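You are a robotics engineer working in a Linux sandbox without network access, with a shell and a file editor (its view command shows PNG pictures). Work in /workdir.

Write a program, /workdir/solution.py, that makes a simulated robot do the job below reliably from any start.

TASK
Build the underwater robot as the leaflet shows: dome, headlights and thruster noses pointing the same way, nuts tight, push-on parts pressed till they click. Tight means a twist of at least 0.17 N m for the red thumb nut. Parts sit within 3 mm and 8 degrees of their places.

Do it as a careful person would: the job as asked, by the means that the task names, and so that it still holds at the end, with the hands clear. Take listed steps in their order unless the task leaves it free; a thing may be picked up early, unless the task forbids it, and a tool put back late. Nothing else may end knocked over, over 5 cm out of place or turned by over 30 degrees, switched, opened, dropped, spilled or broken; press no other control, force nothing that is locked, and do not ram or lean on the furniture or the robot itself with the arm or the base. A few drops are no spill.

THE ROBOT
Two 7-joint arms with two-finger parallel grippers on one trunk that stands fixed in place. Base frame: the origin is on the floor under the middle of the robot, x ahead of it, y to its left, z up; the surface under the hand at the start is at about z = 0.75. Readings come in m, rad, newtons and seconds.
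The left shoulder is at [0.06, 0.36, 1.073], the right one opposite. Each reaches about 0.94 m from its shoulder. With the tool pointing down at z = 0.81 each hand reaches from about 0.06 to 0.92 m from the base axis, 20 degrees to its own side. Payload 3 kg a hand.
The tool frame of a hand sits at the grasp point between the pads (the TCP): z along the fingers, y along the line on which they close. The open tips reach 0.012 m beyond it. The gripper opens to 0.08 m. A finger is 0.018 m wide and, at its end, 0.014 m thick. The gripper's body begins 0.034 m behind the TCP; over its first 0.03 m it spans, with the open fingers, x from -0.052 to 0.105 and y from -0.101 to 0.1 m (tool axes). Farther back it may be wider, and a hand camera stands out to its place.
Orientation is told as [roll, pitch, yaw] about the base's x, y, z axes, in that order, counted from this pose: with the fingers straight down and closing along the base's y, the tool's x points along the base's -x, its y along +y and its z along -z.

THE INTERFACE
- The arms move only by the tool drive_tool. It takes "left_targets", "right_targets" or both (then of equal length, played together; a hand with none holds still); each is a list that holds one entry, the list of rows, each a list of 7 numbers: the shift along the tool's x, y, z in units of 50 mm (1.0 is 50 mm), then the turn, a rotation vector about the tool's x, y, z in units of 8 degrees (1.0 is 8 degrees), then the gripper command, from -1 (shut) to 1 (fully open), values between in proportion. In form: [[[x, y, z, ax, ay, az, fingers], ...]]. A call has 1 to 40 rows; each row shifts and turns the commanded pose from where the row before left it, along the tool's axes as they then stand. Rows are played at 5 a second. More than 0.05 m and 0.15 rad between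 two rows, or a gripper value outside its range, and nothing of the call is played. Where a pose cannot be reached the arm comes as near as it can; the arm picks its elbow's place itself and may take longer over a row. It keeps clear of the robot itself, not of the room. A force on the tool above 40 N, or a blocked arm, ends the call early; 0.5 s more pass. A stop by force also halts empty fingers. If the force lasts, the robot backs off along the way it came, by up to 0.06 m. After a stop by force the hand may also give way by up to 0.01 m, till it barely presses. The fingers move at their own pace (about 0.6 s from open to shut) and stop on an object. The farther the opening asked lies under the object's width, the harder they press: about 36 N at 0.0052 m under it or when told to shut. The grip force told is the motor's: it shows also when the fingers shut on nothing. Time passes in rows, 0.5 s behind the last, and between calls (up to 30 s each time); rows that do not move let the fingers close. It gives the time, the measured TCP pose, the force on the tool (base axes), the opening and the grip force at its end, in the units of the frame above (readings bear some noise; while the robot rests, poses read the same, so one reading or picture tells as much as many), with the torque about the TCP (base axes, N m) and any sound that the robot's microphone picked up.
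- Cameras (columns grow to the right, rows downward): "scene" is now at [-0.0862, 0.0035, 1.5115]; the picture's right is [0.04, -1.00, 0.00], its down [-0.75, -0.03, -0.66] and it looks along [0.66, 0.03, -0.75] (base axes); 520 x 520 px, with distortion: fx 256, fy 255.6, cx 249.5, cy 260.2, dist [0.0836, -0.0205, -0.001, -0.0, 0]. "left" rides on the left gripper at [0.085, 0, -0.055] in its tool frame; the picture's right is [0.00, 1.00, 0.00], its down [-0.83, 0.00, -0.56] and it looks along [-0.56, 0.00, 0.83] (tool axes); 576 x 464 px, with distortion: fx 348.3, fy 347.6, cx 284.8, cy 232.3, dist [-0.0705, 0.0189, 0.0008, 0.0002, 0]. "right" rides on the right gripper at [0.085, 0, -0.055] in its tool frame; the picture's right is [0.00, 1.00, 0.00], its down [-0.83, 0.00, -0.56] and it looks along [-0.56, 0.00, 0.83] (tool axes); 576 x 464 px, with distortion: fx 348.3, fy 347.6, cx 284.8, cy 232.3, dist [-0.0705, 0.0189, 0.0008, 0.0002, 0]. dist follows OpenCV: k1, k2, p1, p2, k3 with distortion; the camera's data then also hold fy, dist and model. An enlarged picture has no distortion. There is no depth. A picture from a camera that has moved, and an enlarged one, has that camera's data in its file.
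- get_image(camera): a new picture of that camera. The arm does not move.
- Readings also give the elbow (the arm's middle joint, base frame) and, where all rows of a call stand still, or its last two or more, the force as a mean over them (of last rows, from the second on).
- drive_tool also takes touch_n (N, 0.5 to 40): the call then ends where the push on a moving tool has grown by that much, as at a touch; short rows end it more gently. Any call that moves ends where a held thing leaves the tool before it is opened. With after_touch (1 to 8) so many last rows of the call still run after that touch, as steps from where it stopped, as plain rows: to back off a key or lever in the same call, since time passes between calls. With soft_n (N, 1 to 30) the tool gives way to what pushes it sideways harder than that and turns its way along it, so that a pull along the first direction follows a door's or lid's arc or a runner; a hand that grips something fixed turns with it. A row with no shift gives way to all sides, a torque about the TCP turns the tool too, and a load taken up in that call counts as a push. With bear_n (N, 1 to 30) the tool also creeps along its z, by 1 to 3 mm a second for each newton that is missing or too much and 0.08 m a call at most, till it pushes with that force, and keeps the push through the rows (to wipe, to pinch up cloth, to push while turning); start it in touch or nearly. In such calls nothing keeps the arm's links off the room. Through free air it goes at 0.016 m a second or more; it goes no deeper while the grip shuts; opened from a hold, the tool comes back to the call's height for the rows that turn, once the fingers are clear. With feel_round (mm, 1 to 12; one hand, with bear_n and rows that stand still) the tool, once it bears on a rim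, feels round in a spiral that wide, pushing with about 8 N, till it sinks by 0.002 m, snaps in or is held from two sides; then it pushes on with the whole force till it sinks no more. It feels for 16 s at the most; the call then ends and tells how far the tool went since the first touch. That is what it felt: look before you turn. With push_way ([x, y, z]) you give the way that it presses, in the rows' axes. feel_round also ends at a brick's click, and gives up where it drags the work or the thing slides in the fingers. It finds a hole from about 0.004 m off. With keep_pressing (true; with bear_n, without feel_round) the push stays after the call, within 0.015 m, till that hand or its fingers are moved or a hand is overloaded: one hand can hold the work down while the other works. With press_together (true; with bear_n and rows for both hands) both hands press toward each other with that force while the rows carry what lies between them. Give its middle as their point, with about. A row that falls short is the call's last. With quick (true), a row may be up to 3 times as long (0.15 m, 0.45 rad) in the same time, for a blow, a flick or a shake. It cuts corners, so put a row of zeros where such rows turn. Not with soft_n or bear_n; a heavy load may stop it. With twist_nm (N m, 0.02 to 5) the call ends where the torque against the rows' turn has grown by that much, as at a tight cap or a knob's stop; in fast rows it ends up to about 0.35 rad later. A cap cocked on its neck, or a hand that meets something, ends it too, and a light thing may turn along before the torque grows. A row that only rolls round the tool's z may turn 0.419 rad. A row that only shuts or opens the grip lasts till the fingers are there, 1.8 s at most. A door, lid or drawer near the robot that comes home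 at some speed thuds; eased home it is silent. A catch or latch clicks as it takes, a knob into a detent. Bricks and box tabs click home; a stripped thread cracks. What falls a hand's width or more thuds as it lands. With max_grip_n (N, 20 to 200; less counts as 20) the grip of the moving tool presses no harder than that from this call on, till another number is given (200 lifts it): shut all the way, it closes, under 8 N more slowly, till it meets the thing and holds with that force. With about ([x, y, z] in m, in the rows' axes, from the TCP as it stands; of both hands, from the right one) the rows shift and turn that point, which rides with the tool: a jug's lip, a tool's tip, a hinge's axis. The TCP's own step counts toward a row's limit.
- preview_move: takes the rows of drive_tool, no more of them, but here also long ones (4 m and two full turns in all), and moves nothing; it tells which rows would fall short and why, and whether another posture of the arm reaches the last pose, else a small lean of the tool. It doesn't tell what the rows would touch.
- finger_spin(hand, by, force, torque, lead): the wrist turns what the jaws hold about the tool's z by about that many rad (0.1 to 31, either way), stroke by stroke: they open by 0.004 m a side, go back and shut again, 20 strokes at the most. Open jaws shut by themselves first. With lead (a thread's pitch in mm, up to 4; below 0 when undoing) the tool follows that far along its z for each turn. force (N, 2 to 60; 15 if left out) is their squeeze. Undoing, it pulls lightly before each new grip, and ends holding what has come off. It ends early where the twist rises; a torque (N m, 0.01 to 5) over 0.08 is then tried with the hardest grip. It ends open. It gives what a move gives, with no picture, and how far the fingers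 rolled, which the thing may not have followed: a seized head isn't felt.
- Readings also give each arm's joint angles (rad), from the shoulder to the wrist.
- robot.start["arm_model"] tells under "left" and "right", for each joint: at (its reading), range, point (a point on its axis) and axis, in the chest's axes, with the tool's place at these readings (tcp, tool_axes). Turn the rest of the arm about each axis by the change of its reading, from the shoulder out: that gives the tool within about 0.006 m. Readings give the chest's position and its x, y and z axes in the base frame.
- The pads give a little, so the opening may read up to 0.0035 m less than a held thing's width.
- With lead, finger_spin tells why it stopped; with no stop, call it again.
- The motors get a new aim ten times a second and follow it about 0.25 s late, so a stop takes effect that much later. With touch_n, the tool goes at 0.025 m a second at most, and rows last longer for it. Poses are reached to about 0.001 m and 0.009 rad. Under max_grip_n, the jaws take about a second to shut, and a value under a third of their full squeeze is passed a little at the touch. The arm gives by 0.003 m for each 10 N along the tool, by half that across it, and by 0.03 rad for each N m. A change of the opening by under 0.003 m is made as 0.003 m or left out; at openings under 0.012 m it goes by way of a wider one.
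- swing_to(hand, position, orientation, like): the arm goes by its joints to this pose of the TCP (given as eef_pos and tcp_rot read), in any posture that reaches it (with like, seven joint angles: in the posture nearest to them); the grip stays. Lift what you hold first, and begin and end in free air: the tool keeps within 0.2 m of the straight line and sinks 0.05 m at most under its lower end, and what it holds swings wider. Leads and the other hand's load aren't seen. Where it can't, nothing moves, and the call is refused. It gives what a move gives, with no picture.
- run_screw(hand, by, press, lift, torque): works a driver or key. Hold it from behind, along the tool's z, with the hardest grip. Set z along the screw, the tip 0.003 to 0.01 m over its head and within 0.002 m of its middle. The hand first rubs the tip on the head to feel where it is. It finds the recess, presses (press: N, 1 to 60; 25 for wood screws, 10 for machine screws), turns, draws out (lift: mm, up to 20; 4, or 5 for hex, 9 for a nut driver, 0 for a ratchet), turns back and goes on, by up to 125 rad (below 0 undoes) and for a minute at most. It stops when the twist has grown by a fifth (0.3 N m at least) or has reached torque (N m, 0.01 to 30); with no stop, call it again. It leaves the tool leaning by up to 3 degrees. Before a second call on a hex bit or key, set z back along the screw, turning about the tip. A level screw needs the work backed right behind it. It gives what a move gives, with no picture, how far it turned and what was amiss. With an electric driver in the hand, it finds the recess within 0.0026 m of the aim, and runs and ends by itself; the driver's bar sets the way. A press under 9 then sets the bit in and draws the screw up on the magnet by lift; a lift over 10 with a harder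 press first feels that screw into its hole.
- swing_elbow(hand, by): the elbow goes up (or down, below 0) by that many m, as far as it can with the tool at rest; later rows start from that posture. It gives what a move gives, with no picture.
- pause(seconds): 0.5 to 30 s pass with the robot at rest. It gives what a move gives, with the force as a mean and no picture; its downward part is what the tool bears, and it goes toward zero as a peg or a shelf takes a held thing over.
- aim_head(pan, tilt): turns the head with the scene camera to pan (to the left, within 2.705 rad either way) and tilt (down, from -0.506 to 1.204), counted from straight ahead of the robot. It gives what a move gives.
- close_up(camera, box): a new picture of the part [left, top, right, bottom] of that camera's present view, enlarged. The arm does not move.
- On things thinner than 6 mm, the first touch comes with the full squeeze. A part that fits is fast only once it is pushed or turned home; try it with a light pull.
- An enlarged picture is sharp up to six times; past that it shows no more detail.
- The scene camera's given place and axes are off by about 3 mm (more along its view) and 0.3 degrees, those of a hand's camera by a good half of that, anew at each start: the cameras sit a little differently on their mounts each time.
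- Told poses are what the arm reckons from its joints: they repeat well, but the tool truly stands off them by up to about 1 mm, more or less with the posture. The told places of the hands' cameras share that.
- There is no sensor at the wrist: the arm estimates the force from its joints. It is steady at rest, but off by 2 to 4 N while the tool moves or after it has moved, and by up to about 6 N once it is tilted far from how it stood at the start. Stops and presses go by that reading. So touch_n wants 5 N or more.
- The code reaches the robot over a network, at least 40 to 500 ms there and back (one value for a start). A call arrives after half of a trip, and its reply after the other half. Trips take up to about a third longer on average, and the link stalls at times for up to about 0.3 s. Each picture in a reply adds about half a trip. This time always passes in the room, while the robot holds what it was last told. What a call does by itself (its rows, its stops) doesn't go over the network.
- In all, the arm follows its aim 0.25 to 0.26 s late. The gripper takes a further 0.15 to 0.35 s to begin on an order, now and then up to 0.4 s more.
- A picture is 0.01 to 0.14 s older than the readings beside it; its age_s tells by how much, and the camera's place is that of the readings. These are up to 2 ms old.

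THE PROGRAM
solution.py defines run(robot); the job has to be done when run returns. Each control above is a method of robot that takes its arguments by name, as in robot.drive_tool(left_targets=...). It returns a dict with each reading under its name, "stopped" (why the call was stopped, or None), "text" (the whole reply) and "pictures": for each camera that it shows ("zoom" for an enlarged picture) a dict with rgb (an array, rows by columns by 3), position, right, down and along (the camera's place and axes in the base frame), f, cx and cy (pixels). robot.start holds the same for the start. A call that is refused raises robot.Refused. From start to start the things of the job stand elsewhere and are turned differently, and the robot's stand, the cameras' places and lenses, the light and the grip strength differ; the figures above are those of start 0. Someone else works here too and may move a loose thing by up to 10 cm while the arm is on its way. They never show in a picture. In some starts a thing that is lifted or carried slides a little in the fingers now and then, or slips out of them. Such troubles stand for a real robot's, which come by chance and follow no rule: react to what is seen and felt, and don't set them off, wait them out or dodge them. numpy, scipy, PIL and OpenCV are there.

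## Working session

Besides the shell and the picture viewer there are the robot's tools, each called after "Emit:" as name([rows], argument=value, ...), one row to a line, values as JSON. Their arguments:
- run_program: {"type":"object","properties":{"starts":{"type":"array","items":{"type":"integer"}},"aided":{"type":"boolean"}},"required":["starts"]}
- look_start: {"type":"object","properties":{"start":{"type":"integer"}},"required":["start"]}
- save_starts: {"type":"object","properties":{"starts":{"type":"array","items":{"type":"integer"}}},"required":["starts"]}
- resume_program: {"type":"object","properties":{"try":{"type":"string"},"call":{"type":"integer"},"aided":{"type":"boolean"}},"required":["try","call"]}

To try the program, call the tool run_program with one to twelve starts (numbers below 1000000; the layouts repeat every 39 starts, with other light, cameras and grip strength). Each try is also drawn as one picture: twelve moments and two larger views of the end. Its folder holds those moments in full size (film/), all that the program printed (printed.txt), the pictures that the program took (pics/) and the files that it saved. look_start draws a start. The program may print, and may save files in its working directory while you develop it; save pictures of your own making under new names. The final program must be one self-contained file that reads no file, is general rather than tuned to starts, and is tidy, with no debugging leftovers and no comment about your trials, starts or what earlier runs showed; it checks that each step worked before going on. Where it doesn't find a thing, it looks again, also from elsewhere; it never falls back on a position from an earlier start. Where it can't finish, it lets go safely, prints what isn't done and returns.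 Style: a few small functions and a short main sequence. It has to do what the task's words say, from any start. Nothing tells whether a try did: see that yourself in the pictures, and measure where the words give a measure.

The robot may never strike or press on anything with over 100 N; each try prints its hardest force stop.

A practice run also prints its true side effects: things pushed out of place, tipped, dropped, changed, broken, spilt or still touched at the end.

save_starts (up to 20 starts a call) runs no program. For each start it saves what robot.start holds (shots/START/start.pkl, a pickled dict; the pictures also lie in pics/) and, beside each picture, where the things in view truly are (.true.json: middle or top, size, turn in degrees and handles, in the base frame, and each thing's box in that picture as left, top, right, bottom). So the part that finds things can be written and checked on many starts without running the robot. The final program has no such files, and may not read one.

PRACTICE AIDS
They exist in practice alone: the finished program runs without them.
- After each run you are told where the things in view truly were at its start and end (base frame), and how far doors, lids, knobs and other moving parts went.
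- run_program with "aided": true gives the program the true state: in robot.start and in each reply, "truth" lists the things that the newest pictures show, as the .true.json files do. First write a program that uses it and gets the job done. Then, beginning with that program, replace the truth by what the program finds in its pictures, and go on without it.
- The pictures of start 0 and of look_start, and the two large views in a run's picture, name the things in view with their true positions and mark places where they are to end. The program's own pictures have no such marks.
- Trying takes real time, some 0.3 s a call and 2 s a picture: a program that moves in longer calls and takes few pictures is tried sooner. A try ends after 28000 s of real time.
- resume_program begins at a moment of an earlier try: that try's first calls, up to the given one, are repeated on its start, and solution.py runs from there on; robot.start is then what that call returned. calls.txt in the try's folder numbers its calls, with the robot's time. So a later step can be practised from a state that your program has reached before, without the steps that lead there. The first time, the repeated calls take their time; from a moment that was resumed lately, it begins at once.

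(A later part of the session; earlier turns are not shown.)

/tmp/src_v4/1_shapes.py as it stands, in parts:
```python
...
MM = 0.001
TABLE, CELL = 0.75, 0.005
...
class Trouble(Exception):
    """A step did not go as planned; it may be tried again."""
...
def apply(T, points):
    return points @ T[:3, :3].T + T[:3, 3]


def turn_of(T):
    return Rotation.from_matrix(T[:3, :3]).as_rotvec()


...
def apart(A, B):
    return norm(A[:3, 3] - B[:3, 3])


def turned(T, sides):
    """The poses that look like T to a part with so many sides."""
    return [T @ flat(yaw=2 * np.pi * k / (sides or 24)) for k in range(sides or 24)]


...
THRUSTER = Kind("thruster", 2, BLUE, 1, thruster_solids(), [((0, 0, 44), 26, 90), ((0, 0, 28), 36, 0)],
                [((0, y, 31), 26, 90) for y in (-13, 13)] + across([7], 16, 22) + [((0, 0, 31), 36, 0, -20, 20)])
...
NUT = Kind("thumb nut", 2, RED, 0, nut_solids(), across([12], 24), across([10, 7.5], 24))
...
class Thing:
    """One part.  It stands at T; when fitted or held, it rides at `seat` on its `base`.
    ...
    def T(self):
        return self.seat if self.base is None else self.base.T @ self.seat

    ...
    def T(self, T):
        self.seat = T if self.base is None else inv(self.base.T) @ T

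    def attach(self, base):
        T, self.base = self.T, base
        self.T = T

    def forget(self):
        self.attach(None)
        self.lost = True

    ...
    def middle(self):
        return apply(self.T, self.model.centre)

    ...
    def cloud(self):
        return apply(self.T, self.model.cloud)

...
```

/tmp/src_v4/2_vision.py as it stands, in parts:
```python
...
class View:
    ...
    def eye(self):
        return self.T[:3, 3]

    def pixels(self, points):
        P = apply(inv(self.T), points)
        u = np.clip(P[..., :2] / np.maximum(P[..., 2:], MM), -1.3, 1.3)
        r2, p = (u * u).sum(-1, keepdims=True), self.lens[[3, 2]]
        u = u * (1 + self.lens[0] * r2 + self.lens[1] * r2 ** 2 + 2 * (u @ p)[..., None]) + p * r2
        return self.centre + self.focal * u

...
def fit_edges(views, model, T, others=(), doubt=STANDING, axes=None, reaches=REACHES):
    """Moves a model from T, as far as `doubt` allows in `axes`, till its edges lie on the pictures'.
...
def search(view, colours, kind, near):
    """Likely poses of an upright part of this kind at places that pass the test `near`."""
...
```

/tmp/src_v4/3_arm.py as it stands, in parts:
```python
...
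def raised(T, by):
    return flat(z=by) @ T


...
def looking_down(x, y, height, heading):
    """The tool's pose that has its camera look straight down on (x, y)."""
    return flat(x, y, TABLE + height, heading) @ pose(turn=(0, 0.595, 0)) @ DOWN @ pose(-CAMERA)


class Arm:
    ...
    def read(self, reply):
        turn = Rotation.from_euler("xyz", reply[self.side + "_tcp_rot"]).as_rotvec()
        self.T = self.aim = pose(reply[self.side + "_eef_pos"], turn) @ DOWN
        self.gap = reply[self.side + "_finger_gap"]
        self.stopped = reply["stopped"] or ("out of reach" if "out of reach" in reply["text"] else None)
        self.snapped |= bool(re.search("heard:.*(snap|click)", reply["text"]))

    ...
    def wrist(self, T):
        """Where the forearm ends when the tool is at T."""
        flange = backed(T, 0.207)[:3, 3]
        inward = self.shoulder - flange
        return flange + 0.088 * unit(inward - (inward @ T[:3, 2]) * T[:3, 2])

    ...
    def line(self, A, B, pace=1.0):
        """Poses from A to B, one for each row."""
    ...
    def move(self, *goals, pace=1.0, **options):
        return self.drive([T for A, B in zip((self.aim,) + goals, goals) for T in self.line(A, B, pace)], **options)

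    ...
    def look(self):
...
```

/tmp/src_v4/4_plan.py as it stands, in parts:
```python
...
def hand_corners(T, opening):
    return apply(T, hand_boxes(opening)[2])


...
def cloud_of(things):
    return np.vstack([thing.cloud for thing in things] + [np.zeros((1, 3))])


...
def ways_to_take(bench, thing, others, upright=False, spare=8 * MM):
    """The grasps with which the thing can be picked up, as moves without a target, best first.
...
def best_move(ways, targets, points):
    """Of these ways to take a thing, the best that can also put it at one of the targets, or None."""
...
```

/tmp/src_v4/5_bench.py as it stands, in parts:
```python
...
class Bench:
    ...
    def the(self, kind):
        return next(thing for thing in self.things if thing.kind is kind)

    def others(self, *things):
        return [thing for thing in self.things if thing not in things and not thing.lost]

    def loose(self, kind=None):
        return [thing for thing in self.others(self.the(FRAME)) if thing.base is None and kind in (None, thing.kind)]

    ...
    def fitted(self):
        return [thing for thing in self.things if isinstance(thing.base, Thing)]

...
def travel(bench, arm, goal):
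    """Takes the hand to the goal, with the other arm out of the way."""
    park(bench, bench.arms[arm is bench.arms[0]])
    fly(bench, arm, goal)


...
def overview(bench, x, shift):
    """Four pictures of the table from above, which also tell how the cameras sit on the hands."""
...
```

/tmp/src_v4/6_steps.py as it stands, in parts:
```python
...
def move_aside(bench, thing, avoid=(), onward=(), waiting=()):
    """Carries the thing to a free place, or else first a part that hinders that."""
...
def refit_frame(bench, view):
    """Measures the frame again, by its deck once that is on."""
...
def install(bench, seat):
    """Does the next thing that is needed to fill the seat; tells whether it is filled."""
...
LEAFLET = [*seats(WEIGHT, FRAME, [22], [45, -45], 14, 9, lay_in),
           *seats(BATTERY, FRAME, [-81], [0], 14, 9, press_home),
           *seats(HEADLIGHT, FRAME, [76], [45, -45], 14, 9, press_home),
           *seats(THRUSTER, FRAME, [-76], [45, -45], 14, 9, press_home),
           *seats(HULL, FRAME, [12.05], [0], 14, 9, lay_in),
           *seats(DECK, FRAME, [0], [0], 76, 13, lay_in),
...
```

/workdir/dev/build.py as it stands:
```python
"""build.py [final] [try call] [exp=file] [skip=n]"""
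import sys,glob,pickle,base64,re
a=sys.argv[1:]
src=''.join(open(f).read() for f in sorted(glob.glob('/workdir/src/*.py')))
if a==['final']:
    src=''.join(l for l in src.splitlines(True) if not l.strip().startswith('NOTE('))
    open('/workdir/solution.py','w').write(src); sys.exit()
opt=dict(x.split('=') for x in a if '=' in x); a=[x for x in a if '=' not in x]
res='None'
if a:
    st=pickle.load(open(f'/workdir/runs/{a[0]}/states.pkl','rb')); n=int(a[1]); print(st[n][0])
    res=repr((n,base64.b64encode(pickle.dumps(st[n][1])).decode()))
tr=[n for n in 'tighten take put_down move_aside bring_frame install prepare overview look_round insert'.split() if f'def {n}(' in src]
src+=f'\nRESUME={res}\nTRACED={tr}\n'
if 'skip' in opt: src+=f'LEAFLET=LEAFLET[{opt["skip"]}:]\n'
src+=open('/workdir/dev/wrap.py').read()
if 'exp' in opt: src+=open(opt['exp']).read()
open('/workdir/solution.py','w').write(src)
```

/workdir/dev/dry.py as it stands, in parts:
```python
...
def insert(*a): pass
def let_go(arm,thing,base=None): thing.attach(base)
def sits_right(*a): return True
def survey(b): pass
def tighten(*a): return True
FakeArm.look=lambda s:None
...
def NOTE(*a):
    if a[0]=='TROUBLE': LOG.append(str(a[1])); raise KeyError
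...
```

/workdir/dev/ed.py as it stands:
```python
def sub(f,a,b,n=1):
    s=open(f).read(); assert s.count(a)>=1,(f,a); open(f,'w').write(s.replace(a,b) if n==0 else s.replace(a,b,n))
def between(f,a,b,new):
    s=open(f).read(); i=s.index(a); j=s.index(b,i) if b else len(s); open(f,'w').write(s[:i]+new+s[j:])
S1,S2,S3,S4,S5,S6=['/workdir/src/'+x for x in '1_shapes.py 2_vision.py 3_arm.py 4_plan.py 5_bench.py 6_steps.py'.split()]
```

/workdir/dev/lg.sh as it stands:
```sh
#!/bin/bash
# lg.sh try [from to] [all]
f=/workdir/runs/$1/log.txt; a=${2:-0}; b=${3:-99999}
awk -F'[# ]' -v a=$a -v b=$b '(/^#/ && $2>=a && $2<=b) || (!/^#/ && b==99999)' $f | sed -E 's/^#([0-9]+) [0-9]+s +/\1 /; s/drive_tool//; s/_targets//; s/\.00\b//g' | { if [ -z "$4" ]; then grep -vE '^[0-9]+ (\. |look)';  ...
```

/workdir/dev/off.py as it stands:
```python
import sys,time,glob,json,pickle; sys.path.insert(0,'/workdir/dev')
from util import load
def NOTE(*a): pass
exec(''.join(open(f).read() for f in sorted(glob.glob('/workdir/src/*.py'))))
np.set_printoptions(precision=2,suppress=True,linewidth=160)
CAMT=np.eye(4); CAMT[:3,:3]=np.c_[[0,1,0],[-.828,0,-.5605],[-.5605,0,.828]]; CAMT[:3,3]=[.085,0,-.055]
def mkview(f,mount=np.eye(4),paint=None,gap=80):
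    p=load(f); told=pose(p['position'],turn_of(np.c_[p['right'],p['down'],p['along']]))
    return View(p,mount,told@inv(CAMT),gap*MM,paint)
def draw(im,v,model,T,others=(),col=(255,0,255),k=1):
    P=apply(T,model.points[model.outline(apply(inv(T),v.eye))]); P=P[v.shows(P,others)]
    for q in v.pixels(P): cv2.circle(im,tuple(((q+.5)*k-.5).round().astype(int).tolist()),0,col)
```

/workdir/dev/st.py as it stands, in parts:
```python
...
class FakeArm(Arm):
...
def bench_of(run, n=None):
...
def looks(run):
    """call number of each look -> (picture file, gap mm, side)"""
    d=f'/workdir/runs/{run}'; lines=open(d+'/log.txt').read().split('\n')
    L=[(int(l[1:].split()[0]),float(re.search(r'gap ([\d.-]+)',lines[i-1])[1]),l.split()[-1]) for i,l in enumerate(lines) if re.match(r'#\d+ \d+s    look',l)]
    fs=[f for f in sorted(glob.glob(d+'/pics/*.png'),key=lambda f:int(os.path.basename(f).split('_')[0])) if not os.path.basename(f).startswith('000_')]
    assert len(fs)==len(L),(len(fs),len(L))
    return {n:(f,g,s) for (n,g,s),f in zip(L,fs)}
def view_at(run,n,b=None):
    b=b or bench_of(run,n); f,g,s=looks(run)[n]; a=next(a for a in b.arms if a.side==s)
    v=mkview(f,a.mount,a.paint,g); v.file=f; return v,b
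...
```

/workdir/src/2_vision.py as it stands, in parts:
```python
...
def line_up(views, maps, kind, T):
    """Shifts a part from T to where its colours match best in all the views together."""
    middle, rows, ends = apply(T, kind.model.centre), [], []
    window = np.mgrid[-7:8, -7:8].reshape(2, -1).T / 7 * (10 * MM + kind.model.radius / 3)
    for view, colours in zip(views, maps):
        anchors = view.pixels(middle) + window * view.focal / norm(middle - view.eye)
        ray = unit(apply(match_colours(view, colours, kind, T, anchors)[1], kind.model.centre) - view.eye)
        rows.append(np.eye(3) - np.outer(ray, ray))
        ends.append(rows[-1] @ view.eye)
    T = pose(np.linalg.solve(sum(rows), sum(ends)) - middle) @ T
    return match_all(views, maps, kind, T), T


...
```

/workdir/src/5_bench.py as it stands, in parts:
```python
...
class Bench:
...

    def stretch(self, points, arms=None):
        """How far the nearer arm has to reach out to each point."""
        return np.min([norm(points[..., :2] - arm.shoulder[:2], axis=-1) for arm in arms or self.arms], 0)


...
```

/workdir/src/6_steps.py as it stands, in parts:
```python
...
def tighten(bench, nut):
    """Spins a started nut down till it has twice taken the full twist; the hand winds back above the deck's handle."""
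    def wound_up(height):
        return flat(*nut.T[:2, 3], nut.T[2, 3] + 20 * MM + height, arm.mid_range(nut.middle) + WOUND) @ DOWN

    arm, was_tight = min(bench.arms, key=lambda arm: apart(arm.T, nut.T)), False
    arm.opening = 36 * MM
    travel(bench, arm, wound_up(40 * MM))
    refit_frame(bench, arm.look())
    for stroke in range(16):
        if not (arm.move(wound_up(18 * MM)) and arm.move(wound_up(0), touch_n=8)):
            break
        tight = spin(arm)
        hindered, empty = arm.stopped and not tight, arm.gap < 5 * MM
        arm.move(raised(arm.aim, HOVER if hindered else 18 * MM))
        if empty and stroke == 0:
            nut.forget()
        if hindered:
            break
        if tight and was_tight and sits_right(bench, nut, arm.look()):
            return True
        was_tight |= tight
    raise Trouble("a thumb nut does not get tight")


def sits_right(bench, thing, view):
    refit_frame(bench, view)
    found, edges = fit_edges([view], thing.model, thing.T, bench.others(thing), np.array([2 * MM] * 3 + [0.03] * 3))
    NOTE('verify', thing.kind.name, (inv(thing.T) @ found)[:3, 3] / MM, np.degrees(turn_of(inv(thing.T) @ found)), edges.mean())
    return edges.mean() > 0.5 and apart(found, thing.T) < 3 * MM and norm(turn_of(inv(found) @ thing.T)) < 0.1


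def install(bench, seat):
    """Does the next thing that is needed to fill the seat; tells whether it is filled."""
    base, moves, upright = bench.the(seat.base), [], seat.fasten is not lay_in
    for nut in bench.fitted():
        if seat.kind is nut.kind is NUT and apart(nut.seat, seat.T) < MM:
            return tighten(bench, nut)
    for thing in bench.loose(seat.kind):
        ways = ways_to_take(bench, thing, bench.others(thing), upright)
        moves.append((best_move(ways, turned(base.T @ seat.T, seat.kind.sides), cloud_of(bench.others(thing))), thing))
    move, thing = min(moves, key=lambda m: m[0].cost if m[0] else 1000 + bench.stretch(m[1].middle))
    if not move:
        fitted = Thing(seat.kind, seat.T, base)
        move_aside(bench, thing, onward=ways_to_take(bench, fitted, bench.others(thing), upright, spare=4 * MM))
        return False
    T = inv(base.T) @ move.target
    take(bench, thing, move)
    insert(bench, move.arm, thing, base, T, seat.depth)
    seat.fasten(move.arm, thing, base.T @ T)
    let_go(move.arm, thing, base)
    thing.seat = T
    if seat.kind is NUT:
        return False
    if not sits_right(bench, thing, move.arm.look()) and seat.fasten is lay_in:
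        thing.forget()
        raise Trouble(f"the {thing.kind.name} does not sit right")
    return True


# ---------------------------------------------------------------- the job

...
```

```bash
cd /workdir; W=170 dev/lg.sh 027_start54 222 345 | grep -v 'mount\|seen'
```

```text
224 fit frame moved [-0.12 0.20 0.14] [0 0 0] share 0.87
224 fit frame moved [-0.11 0.20 0.14] [0 0 0] share 0.86
224 fit headlight moved [0.73 0.11 0.54] [-0.03 0.17 -0.84] share 0.90
224 verify headlight [0.73 0.11 0.54] [-0.03 0.17 -0.84] 0.90
224 > install thruster[-76 45]
224 > take thruster@[703.42 -165.28 750]-83.75 right cost 4.1 tilt 0 w 26 to [667.16 135.02 764.11] lean 0
230 > insert thruster@[704.52 -167.11 750]-83.26 frame@[622.82 58.63 750.11]-89.50
233 fit frame moved [1.91 -0.73 0.39] [0 0 -0.02] share 0.86
233 fit frame moved [1.91 -0.74 0.40] [0 0 -0.03] share 0.86
233 fit thruster moved [1.12 -0.03 0] [-0 -0 0.63] share 0.71
233 fit thruster moved [1.45 2.06 -3.17] [3.63 0 0.18] share 0.97
236 fit frame moved [-0.13 0.40 -0.28] [0 0 0.02] share 0.92
236 fit frame moved [-0.13 0.40 -0.28] [0 0 0.01] share 0.92
236 fit thruster moved [-0.03 0.03 -0.03] [0 -0.01 -0.09] share 0.98
236 fit thruster moved [0.02 0.36 -0.31] [0.17 -0.01 -0.10] share 0.97
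239 insert thruster off [0.12 0.35 2.38]
241 pressed 20 [0.71 0.37 1.96] False
243 pressed 25 [1.84 0.79 2.87] False
245 pressed 30 [3.60 1.50 2.16] False
245 TROUBLE the thruster does not click in
246 > put_down thruster@[670.66 134.84 781.69]-89.40 right cost 0.7 tilt 4 w 25 to [747.97 46.76 750] lean 0
249 fit thruster moved [-0.52 -0.05 -0.02] [0 -0 -0.06] share 0.93
249 fit thruster moved [-0.50 -0.22 -0.51] [-1.56 -0.01 -0.20] share 1
255 > overview
269 > install thruster[-76 45]
269 > take thruster@[726.43 -88.88 750]-105.38 right cost 4.4 tilt 0 w 26 to [666.85 133.23 764.23] lean 0
277 > insert thruster@[728.07 -92.77 750]-105.98 frame@[622.50 56.85 750.23]-89.51
280 fit frame moved [-1.35 1.54 0.04] [0 0 -0.36] share 0.86
280 fit frame moved [-1.35 1.53 0.04] [0 0 -0.36] share 0.86
280 fit thruster moved [1.21 -0.02 -0.01] [0 0 0.27] share 0.88
280 fit thruster moved [1.24 1.22 -0.11] [2.10 -0.01 0.16] share 0.97
283 fit frame moved [-0.17 0.10 -0.14] [0 -0 0.09] share 0.91
283 fit frame moved [-0.17 0.09 -0.14] [0 -0 0.09] share 0.91
283 fit thruster moved [-0.08 0.01 0.02] [-0 -0.02 -0.40] share 0.98
283 fit thruster moved [-0.08 -0.11 0.13] [-0.07 -0.02 -0.42] share 0.99
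286 insert thruster off [0.14 0.71 1.16]
288 pressed 20 [0.67 -0.04 -0.04] True
293 fit frame moved [0.13 0.17 -0.29] [0 -0 0.01] share 0.92
293 fit frame moved [0.13 0.17 -0.30] [0 -0 0.01] share 0.92
293 fit thruster moved [0.05 -0.37 0.14] [0.06 -0.04 -0.46] share 0.95
293 verify thruster [0.05 -0.37 0.14] [0.06 -0.04 -0.46] 0.95
293 > install thruster[-76 -45]
293 > take thruster@[746.50 51.07 750]-151.06 left cost 3.9 tilt 0 w 26 to [578.99 134.06 763.84] lean 0
301 > insert thruster@[745.88 53.75 750]-148.20 frame@[624.29 58.24 749.84]-89.77
304 fit frame moved [-1.12 -0.76 -1.80] [0 -0 -0.08] share 0.58
304 fit frame moved [-3.50 -3.94 -0.36] [0 -0 -0.02] share 0.84
304 fit thruster moved [-1.36 0.03 0.04] [-0 -0 -0.74] share 0.62
304 fit thruster moved [-1.65 -2.58 0.93] [-6.25 -0.02 -0.76] share 0.94
307 fit frame moved [0.11 0.64 -0.42] [0 -0 0.05] share 0.89
307 fit frame moved [0.10 0.64 -0.41] [0 -0 0.06] share 0.89
307 fit thruster moved [-0.34 -0.16 -0.13] [0 -0.05 0.42] share 0.89
307 fit thruster moved [-0.28 -0.85 -0.58] [-1.93 -0.07 0.38] share 0.91
310 insert thruster off [0.25 0.63 7.78]
312 pressed 20 [0.73 -0.25 7.78] False
314 pressed 25 [-0.51 1.97 13.72] False
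316 pressed 30 [1.05 2.03 7.43] False
316 TROUBLE the thruster does not click in
317 > put_down thruster@[574.97 139.22 775.46]-88.30 left cost 0.4 tilt 6 w 25 to [774.89 138.45 750] lean 0
320 fit thruster moved [-0.40 0.11 0.02] [0 -0.01 0.07] share 0.74
320 fit thruster moved [-0.13 6.43 -0.88] [7.16 0.08 -0.06] share 0.96
326 > overview
342 > install thruster[-76 -45]
342 > take thruster@[774.26 139.02 750]-87.17 left cost 4.2 tilt 0 w 26 to [575.63 137.41 763.07] lean 0
```

```bash
cd /workdir; sed -n '1,256p' src/1_shapes.py; awk 'length>120' src/*.py | wc -l
```

```text
"""Builds the underwater robot kit in the order of its leaflet.

Every part has a small solid model.  Parts are found by their colours, measured by fitting the
model's edges to the hand cameras' pictures, and moved with grasps that are checked for reach and
clearance.  The frame is first carried to where both arms can work on it with the fingers down.
"""
import re
from collections import namedtuple
from functools import cached_property, lru_cache
from itertools import product

import cv2
import numpy as np
from numpy.linalg import inv, norm
from scipy.spatial import ConvexHull, KDTree
from scipy.spatial.transform import Rotation

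MM = 0.001
TABLE, CELL = 0.75, 0.005
CELLS = np.dstack(np.meshgrid(np.arange(0.4, 1, CELL), np.arange(-0.6, 0.65, CELL), TABLE))
DOWN = np.diag([-1.0, 1.0, -1.0, 1.0])
UNKNOWN, BARE, GREY, DARK, BLUE, GREEN, YELLOW, ORANGE, RED, SHINY, ROTOR = range(11)


class Trouble(Exception):
    """A step did not go as planned; it may be tried again."""


# ---------------------------------------------------------------- poses

def unit(v):
    return v / np.maximum(norm(v, axis=-1, keepdims=True), 1e-12)


def wrap(angle, period=2 * np.pi):
    return (angle + period / 2) % period - period / 2


def pose(place=(0, 0, 0), turn=(0, 0, 0)):
    T = np.eye(4)
    T[:3, :3] = cv2.Rodrigues(np.array(turn, float))[0]
    T[:3, 3] = place
    return T


def flat(x=0, y=0, z=0, yaw=0):
    return pose((x, y, z), (0, 0, yaw))


def apply(T, points):
    return points @ T[:3, :3].T + T[:3, 3]


def turn_of(T):
    return Rotation.from_matrix(T[:3, :3]).as_rotvec()


def yaw_of(T):
    return np.arctan2(T[1, 0] - T[0, 1], T[0, 0] + T[1, 1])


def lean_of(T):
    return np.arccos(np.clip(T[2, 2], -1, 1))


def apart(A, B):
    return norm(A[:3, 3] - B[:3, 3])


def turned(T, sides):
    """The poses that look like T to a part with so many sides."""
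    return [T @ flat(yaw=2 * np.pi * k / (sides or 24)) for k in range(sides or 24)]


# ---------------------------------------------------------------- solid models (drawn in mm)

def circle(r, n=24, phase=0.5):
    a = (np.arange(n) + phase) * 2 * np.pi / n
    return r * np.c_[np.cos(a), np.sin(a)]


def rect(a, b, rounding=0):
    corners = np.array([[1, 1], [-1, 1], [-1, -1], [1, -1]]) * [a / 2 - rounding, b / 2 - rounding]
    return np.repeat(corners, 4, 0) + circle(rounding, 16) if rounding else corners


def loft(colour, sections, at=(0, 0), axis="z", edges="all", placed=np.eye(4)):
    """A convex solid through outlines at heights along z or x; edges tells which of them show."""
    rings = np.array([np.c_[outline + at, np.full(len(outline), h)] for outline, h in sections]) * MM
    return colour, apply(placed, rings if axis == "z" else rings[..., [2, 0, 1]]), edges


def prism(colour, outline, low, high, *where, **how):
    return loft(colour, [(outline, low), (outline, high)], *where, **how)


def lathe(colour, profile, *where, **how):
    return loft(colour, [(circle(r), h) for r, h in profile], *where, **how)


def dome(r, base, height):
    return [(r * np.cos(a), base + height * np.sin(a)) for a in np.linspace(0, 1.4, 5)]


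class Model:
    """Convex solids, kept as their bounding planes and as sample points along their edges."""

    def __init__(self, solids):
        self.solids, self.colours = solids, np.array([colour for colour, _, _ in solids] + [UNKNOWN])
        self.planes, edges, shown = [], [], []
        for _, rings, which in solids:
            ahead = np.roll(rings, -1, 1)
            side = unit(np.cross(ahead[1:] - rings[:-1], rings[1:] - ahead[:-1]))
            cap = np.tile(unit(np.cross(rings[0, 1] - rings[0, 0], rings[0, 2] - rings[0, 1])), (1, rings.shape[1], 1))
            bands = np.vstack([-cap, side, cap])
            normals = bands.reshape(-1, 3)[rings.shape[1] - 1:1 - rings.shape[1]]
            self.planes.append((normals, (rings.reshape(-1, 3) @ normals.T).max(0) - 0.1 * MM))
            around = np.concatenate([rings, ahead, bands[:-1], bands[1:]], -1).reshape(-1, 12)
            along = np.concatenate([rings[:-1], rings[1:], side, np.roll(side, 1, 1)], -1).reshape(-1, 12)
            edges += [along, around[:-rings.shape[1]], around[-rings.shape[1]:]]
            shown += [which == "all"] * (len(along) + len(around) - rings.shape[1]) + [which != "none"] * rings.shape[1]
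        edges = np.vstack(edges)
        corners = np.vstack([edges[:, :3], edges[:, 3:6]])
        self.centre = (corners.min(0) + corners.max(0)) / 2
        self.radius = norm(corners - self.centre, axis=1).max()
        run = edges[:, 3:6] - edges[:, :3]
        counts = np.ceil(norm(run, axis=1) / (1.0 * MM + self.radius / 80)).astype(int)
        edge = np.repeat(np.arange(len(edges)), counts)
        share = np.concatenate([(np.arange(n) + 0.5) / n for n in counts])
        points = edges[edge, :3] + run[edge] * share[:, None]
        self.cloud = points[np.unique(np.round(points / (2.5 * MM)), axis=0, return_index=True)[1]]
        keep = np.array(shown)[edge]
        self.points, edge = points[keep], edge[keep]
        self.tangents, self.faces = unit(run)[edge], edges[edge, 6:].reshape(-1, 2, 3)
        self.sharp = (self.faces[:, 0] * self.faces[:, 1]).sum(1) < 0.8

    def cast(self, eye, rays):
        """For each ray, the multiple of it at which it first meets a solid, and which (-1: none)."""
        first, solid = np.full(len(rays), np.inf), np.full(len(rays), -1)
        near = np.flatnonzero(norm(np.cross(unit(rays), self.centre - eye), axis=1) < self.radius)
        for k, (normals, offsets) in enumerate(self.planes if len(near) else ()):
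            slope = rays[near] @ normals.T + 1e-12
            t = (offsets - normals @ eye) / slope
            enter, leave = np.where(slope < 0, t, 0).max(1), np.where(slope > 0, t, np.inf).min(1)
            hit = (enter < leave) & (enter < first[near])
            first[near[hit]], solid[near[hit]] = enter[hit], k
        return first, solid

    def hides(self, eye, points):
        rays = points - eye
        return self.cast(eye, rays)[0] < 1 - 0.5 * MM / norm(rays, axis=1)

    def outline(self, eye):
        """Indices of the edge points that show from eye."""
        front = (self.faces * (eye - self.points)[:, None]).sum(-1) > 0
        i = np.flatnonzero((front[:, 0] != front[:, 1]) | (front[:, 0] & self.sharp))
        return i[~self.hides(eye, self.points[i])]


def underside(colour, outline):
    """The mouth of a hole in a part's bottom."""
    return prism(colour, outline, -1, 0.1, edges="top", placed=DOWN)


def plate(colour, length, width, low, high):
    """A slab, with unseen ribs that put sample points all over its face."""
    ribs = [prism(colour, rect(length - 4, y), high - 1, high, edges="none") for y in range(14, width, 28)]
    return [prism(colour, rect(length, width), low, high)] + ribs


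def frame_solids():
    solids = plate(DARK, 220, 132, 7.2, 13) + [prism(DARK, rect(216, 128), 0, 7.2, edges="none")]
    sockets = [(GREEN, rect(49.5, 35.5), (-81, 0))] + [(GREY, rect(17.5, 45.3), (x, 0)) for x in (-35.4, 59.5)]
    for s in (1, -1):
        sockets += [(GREY, rect(29.5, 23.5), (-76, s * 45)), (GREY, rect(25.5, 21.5), (76, s * 45)),
                    (GREY, circle(15.85), (22, s * 45))]
        solids += [prism(SHINY, circle(6.5), 13, 76, (-28, s * 50)),
                   lathe(SHINY, [(3, 76), (3, 88), (2, 89)], (-28, s * 50))]
        solids += [prism(SHINY, circle(3.5), 13, 76, (x, s * 61)) for x in (-105, 105)]
    for colour, outline, at in sockets:
        hollow = outline * (1 - 3.5 / abs(outline).max(0))
        solids += [prism(colour, outline, 13, 22, at, edges="top"), prism(DARK, hollow, 21, 22.1, at, edges="none")]
    return solids


def deck_solids():
    solids = [*plate(GREY, 220, 136, 0, 4), prism(DARK, circle(3.9), 4, 15, (-80, 0)),
              loft(DARK, [(rect(70, 14, 2), 4), (rect(70, 14, 2), 32), (rect(67, 11, 2), 34)], edges="none")]
    for s in (1, -1):
        solids += [prism(DARK, circle(19.45), 4, 9.5, (22, s * 45)),
                   prism(SHINY, circle(3.9), 3, 4.1, (-28, s * 50), edges="top")]
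        solids += [prism(DARK, rect(11.8, 11.8), 4, 14.8, (x, s * 44)) for x in (-80, 80)]
    return solids


def hull_solids():
    half = np.array([[19.1, 6.2], [26.1, 15.4], [26.1, 43.7], [14, 56.7]])
    flange = np.vstack([half, half[::-1] * [-1, 1]])
    solids = [prism(BLUE, circle(23.6), -45, 58.1, (0, 30.3), "x"), lathe(DARK, dome(22.6, 58.1, 22.3), (0, 30.3), "x")]
    for x in (-47.6, 47.6):
        solids += [prism(SHINY, flange, x - 5.05, x + 5.05, (0, 0), "x"), prism(SHINY, rect(10.1, 38), 0, 6.2, (x, 0))]
    return solids


def propeller_solids():
    blades = [prism(ORANGE, circle(5.8, 6, 0), -0.5, 0.5, placed=flat(yaw=a) @ pose((0.0106, 0, 0.0047), (0.32, 0, 0)))
              for a in np.radians([0, 120, 240])]
    return [lathe(ORANGE, [(6.15, 0), (6.15, 17.5), (4.65, 19)])] + blades


def guard_solids():
    spokes = [prism(BLUE, rect(40, 2.3), 27, 28.2, edges="top", placed=flat(yaw=a)) for a in np.radians([0, 60, 120])]
    mouths = [prism(SHINY, circle(20), 27, 28.1, edges="top"), underside(SHINY, circle(20))]
    return [prism(BLUE, circle(23.15), 0, 28)] + mouths + spokes


def thruster_solids():
    axis = (0, 31), "x"
    return [prism(BLUE, circle(18), -13, 13, *axis), prism(DARK, rect(22, 16), 0, 14),
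            prism(ROTOR, circle(14.5), -13.1, -12, *axis), prism(SHINY, circle(14.5), 12, 13.1, *axis),
            lathe(DARK, [(5.9, 13), (4.7, 16), (1.5, 20)], *axis)]


def headlight_solids():
    axis = (0, 25), "x"
    return [lathe(DARK, [(8, -12), (11, -9), (11, 9)], *axis), prism(DARK, rect(18, 14), 0, 15.5),
            prism(GREY, circle(12.55), 9, 14.8, *axis), prism(SHINY, circle(10.5), 14.8, 15.1, *axis)]


def battery_solids():
    poles = [prism(SHINY, circle(2.6), 33.8, 35.2, (x, 0)) for x in (-12, 12)]
    return [loft(GREEN, [(rect(42, 28), 0), (rect(42, 28), 31.8), (rect(38, 24), 33.8)])] + poles


def nut_solids():
    return [prism(RED, circle(12.1), 4.6, 14.9), prism(RED, circle(7), 0, 4.6),
            prism(SHINY, circle(3.3), 14, 15, edges="top"), underside(SHINY, circle(3.3))]


def float_solids():
    return [prism(YELLOW, rect(46, 46, 5), 0, 32), underside(DARK, rect(12.5, 12.5))]


def weight_solids():
    return [lathe(SHINY, [(12, 0), (12, 27), (11, 28)]), prism(GREY, circle(11), 27, 28.1, edges="none")]


@lru_cache
def fingers(gap_mm):
    """Both fingers, a little oversize, in the tool's frame."""
    pieces = [[(-1, 16, -8), (-1, 16, 13)], [(11, 28, -36), (11, 28, -22), (6, 17, -7)]]
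    return Model([loft(DARK, [(rect(22, b - a) + [0, s * (gap_mm + a + b) / 2], z) for a, b, z in piece])
                  for s in (1, -1) for piece in pieces])


def pad_edges(gap):
18
```

```bash
cd /workdir; cat > dev/drops.py <<'EOF'
import glob,re,sys,numpy as np
for f in sorted(sum((glob.glob(f'/workdir/runs/{a}*/log.txt') for a in sys.argv[1:]),[])):
    L=open(f).read().split('\n'); what=''
    for i,l in enumerate(L):
        m=re.search(r'> take (\D+)@\[([^]]*)\]',l)
        if m: what=m.group(1); frm=np.array(m.group(2).split(),float)
        if 'STOP' in l and 'left the tool' in l:
            p=np.array(re.search(r'\} \[([^]]*)\]',l).group(1).split(),float)
            n=next((x for x in L[i:] if 'identified '+what+' [' in x),None)
            q=np.array(re.search(r'\[([^]]*)\]',n).group(1).split(),float) if n else None
            print(f.split('/')[-2],l.split()[0],what,'from',frm[:2].round(),'at',p.round(),re.search(r"targets': \d+",l).group(0)[-2:],re.search(r'row \d+',l).group(0),'->',(q.round(),round(np.linalg.norm((q-p)[:2])),re.search(r'lean \d+',n).group(0)) if n else None)
EOF
python3 dev/drops.py 01 02 | sed 's/array//; s/\. /,/g'
```

```text
011_start2 #195 thruster from [ 832,-191.] at [698, 76,904.] 14 row 11 -> None
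017_start2 #530 float from [670,335.] at [676,268,923.] 18 row 9 -> None
020_start0 #130 ballast weight from [650,-37.] at [650,-37,840.] 24 row 4 -> None
020_start14 #237 thruster from [ 580,-223.] at [667,138,842.] 33 row 33 -> None
021_start8 #444 float from [685,555.] at [685,557,837.] 32 row 5 -> (([673., 560., 747.]), 12, 'lean 0')
022_start14 #121 ballast weight from [ 624,-106.] at [647,-27,880.] 18 row 10 -> (([639., -67., 748.]), 41, 'lean 0')
022_start14 #174 ballast weight from [639,-67.] at [640,-67,840.] 21 row 4 -> (([639., -65., 749.]), 2, 'lean 0')
022_start45 #92 thruster from [720,-57.] at [717,-98,890.] 25 row 7 -> (([683., -66., 756.]), 47, 'lean 67')
022_start45 #246 ballast weight from [810,  6.] at [808,  5,879.] 21 row 6 -> (([798., -58., 751.]), 64, 'lean 0')
022_start46 #77 thruster from [657,-24.] at [654,-58,891.] 25 row 7 -> (([650., -39., 759.]), 20, 'lean 73')
022_start46 #255 ballast weight from [ 772,-104.] at [ 770,-103, 855.] 40 row 4 -> (([ 760., -115.,  761.]), 16, 'lean 88')
022_start46 #520 thumb nut from [ 768,-218.] at [ 755,-170, 893.] 24 row 10 -> (([ 824., -300.,  765.]), 146, 'lean 178')
022_start46 #1604 thumb nut from [ 824,-378.] at [ 824,-374, 789.] 15 row 10 -> (([ 827., -376.,  762.]), 4, 'lean 88')
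027_start51 #123 ballast weight from [ 791,-102.] at [ 794,-102, 857.] 39 row 4 -> (([ 793., -102.,  751.]), 1, 'lean 0')
027_start54 #104 ballast weight from [785,-84.] at [784,-84,840.] 19 row 4 -> (([788., -81., 752.]), 4, 'lean 0')
027_start54 #388 pressure hull from [ 819,-226.] at [ 815,-204, 889.] 27 row 6 -> (([ 821., -147.,  750.]), 57, 'lean 0')
027_start54 #661 beacon from [ 801,-128.] at [ 724,-185, 874.] 38 row 24 -> (([ 580., -153.,  761.]), 148, 'lean 90')
027_start54 #821 float from [696,313.] at [689,299,926.] 27 row 9 -> (([731., 321., 771.]), 47, 'lean 89')
027_start79 #289 thruster from [ 645,-327.] at [ 643,-324, 895.] 32 row 5 -> (([ 643., -322.,  759.]), 2, 'lean 72')
027_start80 #446 propeller from [ 593,-232.] at [ 593,-233, 897.] 22 row 7 -> (([ 592., -230.,  748.]), 3, 'lean 0')
027_start80 #480 propeller from [ 592,-230.] at [ 592,-230, 830.] 22 row 3 -> (([ 592., -231.,  748.]), 1, 'lean 0')
```

```bash
cd /workdir; cat > /tmp/p.py <<'EOF'
exec(open('/workdir/dev/ed.py').read())
between(S5,'def fly(','def overview(','''def safe_height(arm, T, load, points):
    """How high the tool has to be, passing T, for its load, the hand and the wrist to clear the points."""
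    hand = hand_corners(T, max(arm.gap, arm.opening))
    moving = np.vstack([hand, apply(T, load), arm.wrist(T) - [0, 0, 0.1]]) - T[:3, 3]
    sweep, distance = norm(moving[:, :2], axis=1) + 0.04, norm(points[:, :2] - T[:2, 3], axis=1)
    return 0.015 + max(points[distance < r + 0.02, 2].max(initial=TABLE + 0.04) - moving[sweep > r, 2].min()
                       for r in np.arange(0, sweep.max(), 0.02))


def fly(bench, arm, goal):
    """Goes up, across and down to the goal, clear of everything; a load is carried slowly and low."""
    held = bench.held(arm)
    points, pace = cloud_of(bench.others(held)), 0.5 if held else 1
    load = apply(held.seat, held.model.cloud[::5]) if held else np.zeros((1, 3))
    way = [arm.aim] + arm.line(arm.aim, goal, pace)
    needed, ahead = [safe_height(arm, T, load, points) for T in way], 1 if held else len(way)
    heights = [min(max(needed[:i + ahead + 1]), max(needed[max(0, i - ahead):])) for i in range(len(way))]
    way = [raised(T, max(0, height - T[2, 3])) for T, height in zip(way, heights)]
    if not arm.move(way[0], *way, way[-1], goal, pace=pace):
        raise Trouble(f"the {arm.side} arm was stopped on its way: {arm.stopped}")


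''')
EOF
python3 /tmp/p.py; python3 dev/build.py; cat dev/st.py | head -40
```

```text
exec(open('/workdir/dev/off.py').read())
class FakeArm(Arm):
    def __init__(s, side):
        s.side, s.sign = side, 1 if side=='left' else -1
        s.home = flat(0.43, 0.45 * s.sign, 1.08) @ DOWN; s.T=s.aim=s.home; s.gap=0.08
def bench_of(run, n=None):
    st=pickle.load(open(f'/workdir/runs/{run}/states.pkl','rb')); d=st[max(st) if n is None else n][1]
    b=Bench.__new__(Bench); b.arms=[FakeArm('right'),FakeArm('left')]
    b.last_seen,b.kept_free,b.failures,b.dice={},[],0,np.random.default_rng(0)
    for k,v in d.items():
        if k not in('arms','things'): setattr(b,k,v)
    b.things=[Thing(KINDS[k],T) for k,T,*_ in d['things']]
    for t,(_,_,bb,*l) in zip(b.things,d['things']):
        t.lost=bool(l and l[0])
        t.base=None if bb is None else next(a for a in b.arms if a.side==bb) if isinstance(bb,str) else b.things[bb]
    for a,v in zip(b.arms,d['arms']): a.mount,a.opening,a.shoulder,a.paint=v
    if b.outline is not None and b.outline.ndim==3: b.outline=ConvexHull(b.outline[:,0]).equations
    return b
def plan_view(b,out,extra=()):
    im=np.full((560,1100,3),230,np.uint8); px=lambda P:np.c_[550-P[:,1]*1000,560-(P[:,0]-0.48)*1000].astype(int)
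    C=CELLS.reshape(-1,3)
    for q in px(C[abs(inland(C,b.outline))<.0025]): cv2.circle(im,tuple(q.tolist()),1,(0,0,0))
    cols={DARK:(40,40,40),GREY:(120,120,120),BLUE:(200,80,0),YELLOW:(0,200,220),GREEN:(0,150,0),RED:(0,0,220),ORANGE:(0,130,255)}
    for t in b.others():
        for q in px(t.cloud): cv2.circle(im,tuple(q.tolist()),0,cols[t.kind.colour])
    for site in b.kept_free[:1]: cv2.polylines(im,[px(apply(site,np.c_[rect(.22,.136),np.zeros(4)])).astype(np.int32)],True,(255,0,255))
    for a in b.arms:
        for r in (.8,.89): cv2.circle(im,tuple(px(a.shoulder[None])[0].tolist()),int(r*1000),(200,200,150))
    cv2.imwrite(out,im)
import os,re
def looks(run):
    """call number of each look -> (picture file, gap mm, side)"""
    d=f'/workdir/runs/{run}'; lines=open(d+'/log.txt').read().split('\n')
    L=[(int(l[1:].split()[0]),float(re.search(r'gap ([\d.-]+)',lines[i-1])[1]),l.split()[-1]) for i,l in enumerate(lines) if re.match(r'#\d+ \d+s    look',l)]
    fs=[f for f in sorted(glob.glob(d+'/pics/*.png'),key=lambda f:int(os.path.basename(f).split('_')[0])) if not os.path.basename(f).startswith('000_')]
    assert len(fs)==len(L),(len(fs),len(L))
    return {n:(f,g,s) for (n,g,s),f in zip(L,fs)}
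def view_at(run,n,b=None):
    b=b or bench_of(run,n); f,g,s=looks(run)[n]; a=next(a for a in b.arms if a.side==s)
    v=mkview(f,a.mount,a.paint,g); v.file=f; return v,b
```

```bash
cd /workdir; cat > /tmp/t.py <<'EOF'
exec(open('/workdir/dev/st.py').read())
st=pickle.load(open('/workdir/runs/027_start47/states.pkl','rb'))
class Done(Exception): pass
def take(bench,thing,move):
    a=move.arm; a.T=a.aim=thing.T@move.grasp.T; a.gap=move.grasp.width; a.opening=0; thing.attach(a); a.mv=thing
def mv(s,*g,**k):
    t0=time.time(); P=[T for A,B in zip((s.aim,)+g,g) for T in s.line(A,B,k['pace'])]
    print(s.mv.kind.name,len(P),'bottom above table:',[int(1000*(apply(T@s.mv.seat,s.mv.model.cloud)[:,2].min()-TABLE)) for T in P]); raise Done
FakeArm.move=mv
def park(*a): pass
for n in [n for n in st if st[n][0]=='install'][::3]:
    b=bench_of('027_start47',n); seat=LEAFLET[len(b.fitted())]
    try: install(b,seat)
    except Done: pass
    except Exception as e: print('x',e)
EOF
python3 /tmp/t.py
```

```text
ballast weight 37 bottom above table: [21, 42, 63, 63, 63, 63, 63, 63, 63, 63, 64, 65, 65, 65, 65, 65, 75, 75, 89, 89, 89, 89, 89, 89, 89, 89, 89, 89, 90, 104, 104, 104, 104, 86, 68, 50, 33]
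headlight 17 bottom above table: [21, 43, 65, 65, 65, 70, 79, 89, 89, 89, 89, 89, 89, 89, 70, 51, 32]
thruster 34 bottom above table: [18, 36, 55, 55, 55, 55, 55, 55, 58, 62, 65, 65, 65, 65, 77, 89, 89, 89, 89, 89, 89, 89, 96, 103, 103, 103, 103, 103, 103, 103, 85, 67, 50, 32]
deck 25 bottom above table: [18, 36, 54, 54, 55, 71, 88, 88, 88, 88, 95, 103, 103, 103, 103, 103, 103, 103, 103, 103, 103, 103, 103, 103, 98]
thumb nut 13 bottom above table: [20, 41, 61, 82, 102, 102, 102, 100, 100, 79, 57, 36, 15]
propeller 19 bottom above table: [18, 36, 54, 54, 70, 86, 97, 97, 106, 116, 125, 125, 125, 125, 125, 125, 125, 113, 100]
propeller guard 27 bottom above table: [18, 36, 55, 55, 68, 82, 82, 89, 95, 102, 109, 127, 145, 145, 145, 145, 145, 145, 145, 145, 145, 145, 135, 125, 125, 111, 96]
float 36 bottom above table: [18, 36, 54, 54, 54, 54, 54, 54, 54, 54, 67, 80, 81, 81, 88, 95, 102, 108, 127, 145, 145, 145, 145, 145, 145, 145, 145, 145, 136, 127, 127, 127, 127, 127, 114, 101]
```

```bash
cd /workdir; cat > /tmp/p.py <<'EOF'
exec(open('/workdir/dev/ed.py').read())
between(S6,'def install(','# ---------------------------------------------------------------- the job','''def install(bench, seat):
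    """Does the next thing that is needed to fill the seat; tells whether it is filled."""
    base, moves, upright = bench.the(seat.base), [], seat.fasten is not lay_in
    for thing in bench.fitted():
        if thing.kind is seat.kind and apart(thing.seat, seat.T) < MM:
            return tighten(bench, thing) if thing.kind is NUT else check_seated(bench, thing)
    for thing in bench.loose(seat.kind):
        others = bench.others(thing)
        ways = ways_to_take(bench, thing, others, upright)
        moves.append((best_move(ways, turned(base.T @ seat.T, seat.kind.sides), cloud_of(others)), thing))
    move, thing = min(moves, key=lambda m: m[0].cost if m[0] else 1000 + bench.stretch(m[1].middle))
    if not move:
        fitted = Thing(seat.kind, seat.T, base)
        move_aside(bench, thing, onward=ways_to_take(bench, fitted, bench.others(thing), upright, spare=4 * MM))
        return False
    T = inv(base.T) @ move.target
    take(bench, thing, move)
    insert(bench, move.arm, thing, base, T, seat.depth)
    seat.fasten(move.arm, thing, base.T @ T)
    let_go(move.arm, thing, base)
    thing.seat = T
    return seat.fasten is press_home


''')
between(S6,'def sits_right(','def install(','''def sits_right(bench, thing, view):
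    refit_frame(bench, view)
    doubt = np.array([2 * MM] * 3 + [0.03] * 3)
    found, edges = fit_edges([view], thing.model, thing.T, bench.others(thing), doubt)
    NOTE('verify', thing.kind.name, (inv(thing.T) @ found)[:3, 3] / MM, np.degrees(turn_of(inv(thing.T) @ found)), edges.mean())
    return edges.mean() > 0.5 and apart(found, thing.T) < 3 * MM and norm(turn_of(inv(found) @ thing.T)) < 0.1


def check_seated(bench, thing):
    """Looks at a part that has been laid in, from where the hand let go of it or else from above."""
    arm = bench.nearest_hand(thing)
    if apart(arm.T, thing.T) > 0.12:
        travel(bench, arm, looking_down(*thing.middle[:2], 0.28, np.pi))
    if not sits_right(bench, thing, arm.look()):
        thing.forget()
        raise Trouble(f"the {thing.kind.name} does not sit right")
    return True


''')
sub(S6,"arm, was_tight = min(bench.arms, key=lambda arm: apart(arm.T, nut.T)), False","arm, was_tight = bench.nearest_hand(nut), False")
sub(S5,'''    def stretch(self''','''    def nearest_hand(self, thing):
        return min(self.arms, key=lambda arm: apart(arm.T, thing.T))

    def stretch(self''')
sub(S2,'''    middle, rows, ends = apply(T, kind.model.centre), [], []
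''','''    middle = apply(T, kind.model.centre)
    rows, ends = [0.001 * np.eye(3)], [0.001 * middle]
''')
EOF
python3 /tmp/p.py; python3 dev/build.py; sed -i 's/^def tighten(\*a): return True/def tighten(*a): return True\ndef check_seated(*a): return True/' dev/dry.py
grep -h ' mount ' runs/02[27]_*/log.txt | awk '{print $NF}' | sort -n | head -5 | xargs; for r in runs/02[27]_*; do echo -n "$(grep -c '> overview' $r/log.txt):$(awk '/> (take|prepare)/{print $1; exit}' $r/log.txt) "; done; echo; grep -h ' nose ' runs/02[27]_*/log.txt | sed 's/.*nose \[//; s/\]//' | awk '{d=$1-$3; if(d<0)d=-d; print d}' | sort -n | head -5 | xargs;  grep -h 'fit frame\|fit deck' runs/027_*/log.txt | awk '{print $NF}' | sort -n | head -12 | xargs
```

```text
0.76 0.76 0.76 0.78 0.79
4:#36 21:#36 3:#36 3:#38 4:#36 1:#36 9:#36 37:#36 1:#36 1:#36 2:#36 1:#36 4:#36 10:#36 4:#38 3:#36 
0.04 0.04 0.04 0.05 0.05
0.00 0.00 0.00 0.00 0.00 0.00 0.34 0.46 0.47 0.54 0.55 0.56
```

```bash
cd /workdir; grep ' mount ' runs/02[27]_*/log.txt | awk '$NF<0.9{split($1,a,"/"); c[a[2]]=c[a[2]]" "$NF} END{for(k in c) print k, substr(c[k],1,60)}'; grep ' nose ' runs/02[0-9]_*/log.txt | sed 's/runs.//; s/.log.txt:/ /; s/nose \[//; s/\]//' | awk '{d=$4-$6; if(d<0)d=-d; print d, $0}' | sort -n | head -12;  grep -B3 'fit \(frame\|deck\).*share 0.00' runs/027_*/log.txt | grep -v pause | cut -c1-170 | head -20
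```

```text
027_start49  0.79 0.79
022_start40  0.78 0.76
022_start41  0.86 0.89
022_start42  0.84
022_start15  0.88 0.88 0.88 0.88 0.88
027_start79  0.80
022_start45  0.88 0.88 0.84
022_start46  0.80 0.84 0.87 0.86 0.88 0.76 0.76 0.84 0.89 0.81 0.82
027_start80  0.81
027_start47  0.88
0.04 022_start40 #27 93s 0.82 0.91 0.78 0.88
0.04 022_start42 #36 110s 0.73 0.85 0.69 0.77
0.04 027_start51 #36 129s 0.76 0.84 0.72 0.77
0.05 022_start45 #36 114s 0.69 0.78 0.74 0.85
0.05 027_start79 #38 135s 0.70 0.79 0.65 0.73
0.06 021_start2 #36 123s 0.70 0.67 0.64 0.62
0.06 022_start41 #36 122s 0.69 0.74 0.75 0.79
0.06 022_start42 #27 86s 0.74 0.89 0.68 0.82
0.06 027_start49 #27 94s 0.77 0.88 0.71 0.81
0.06 027_start80 #36 130s 0.64 0.70 0.70 0.75
0.07 021_start3 #36 119s 0.69 0.67 0.62 0.64
0.07 021_start8 #36 121s 0.74 0.76 0.67 0.67
runs/027_start50/log.txt-#616 1378s    . drive_tool {'left_targets': 39} [604.20 -59.90 880.10] [0.17 0.11 -90.07] gap 45.40 F [-0.70 1.00 -1.50] Tz 11.00 q [0.55 0.65 0.
runs/027_start50/log.txt-#618 1379s    look left
runs/027_start50/log.txt:#618 1379s    fit deck moved [0.00 0.00 0.00] [-0.00 0.00 -0.00] share 0.00
runs/027_start50/log.txt:#618 1379s    fit deck moved [0.00 0.00 0.00] [-0.00 0.00 -0.00] share 0.00
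--
runs/027_start51/log.txt-#747 2040s    . drive_tool {'left_targets': 32} [596.70 -46.80 878.50] [0.69 0.00 -86.92] gap 45.20 F [0.30 -1.90 1.00] Tz 19.00 q [0.30 0.65 0.4
runs/027_start51/log.txt-#749 2041s    look left
runs/027_start51/log.txt:#749 2041s    fit deck moved [0.00 0.00 0.00] [-0.00 0.00 0.00] share 0.00
runs/027_start51/log.txt:#749 2041s    fit deck moved [0.00 0.00 0.00] [-0.00 0.00 0.00] share 0.00
--
runs/027_start80/log.txt-#276 658s    . drive_tool {'right_targets': 21} [637.80 41.10 817.40] [-0.11 -21.20 90.18] gap 46.40 F [0.80 -1.00 -1.90] Tz -1.00 q [0.04 0.86 0
runs/027_start80/log.txt-#278 660s    look right
runs/027_start80/log.txt:#278 660s    fit frame moved [0.00 0.00 0.00] [0.00 0.00 0.00] share 0.00
runs/027_start80/log.txt:#278 660s    fit frame moved [0.00 0.00 0.00] [0.00 0.00 0.00] share 0.00
```

```bash
cd /workdir; grep ' nose ' runs/02[0-9]_*/log.txt | sed 's/runs.//; s/.log.txt:/ /; s/nose \[//; s/\]//' | awk '{d=$4-$6; if(d<0)d=-d; s+=d; q+=d*d; n++; a=a" "d} END{print n, s/n, sqrt(q/n-s*s/n/n)}'; grep -h '> take thruster' runs/02[0-9]_*/log.txt | grep -v 'lean [0-9]* [lr]' | sed 's/.*\]\(-\?[0-9.]*\) [lr].*/\1/' | sort -n | xargs | cut -c1-900; cat > /tmp/t.py <<'EOF'
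exec(open('/workdir/dev/st.py').read())
rows=[]
for run,n in [('022_start40',27),('022_start42',36),('027_start51',36)]:
    L=looks(run); ns=[k for k in sorted(L) if k<=n][-3:]; b=bench_of(run,min(k for k in pickle.load(open(f'/workdir/runs/{run}/states.pkl','rb')) if k>38)); r=[]
    for k in ns:
        v,_=view_at(run,k); t=min([t for t in b.things if t.kind is THRUSTER],key=lambda t:norm(v.pixels(t.middle)-v.centre)); c=v.pixels(t.middle).astype(int)
        im=cv2.imread(v.file); r.append(cv2.resize(im[c[1]-55:c[1]+55,c[0]-55:c[0]+55],None,fx=3,fy=3,interpolation=cv2.INTER_CUBIC))
    rows.append(np.hstack(r))
cv2.imwrite('/tmp/a.png',np.vstack(rows))
EOF
python3 /tmp/t.py
```

```text
40 0.08375 0.0250687
```

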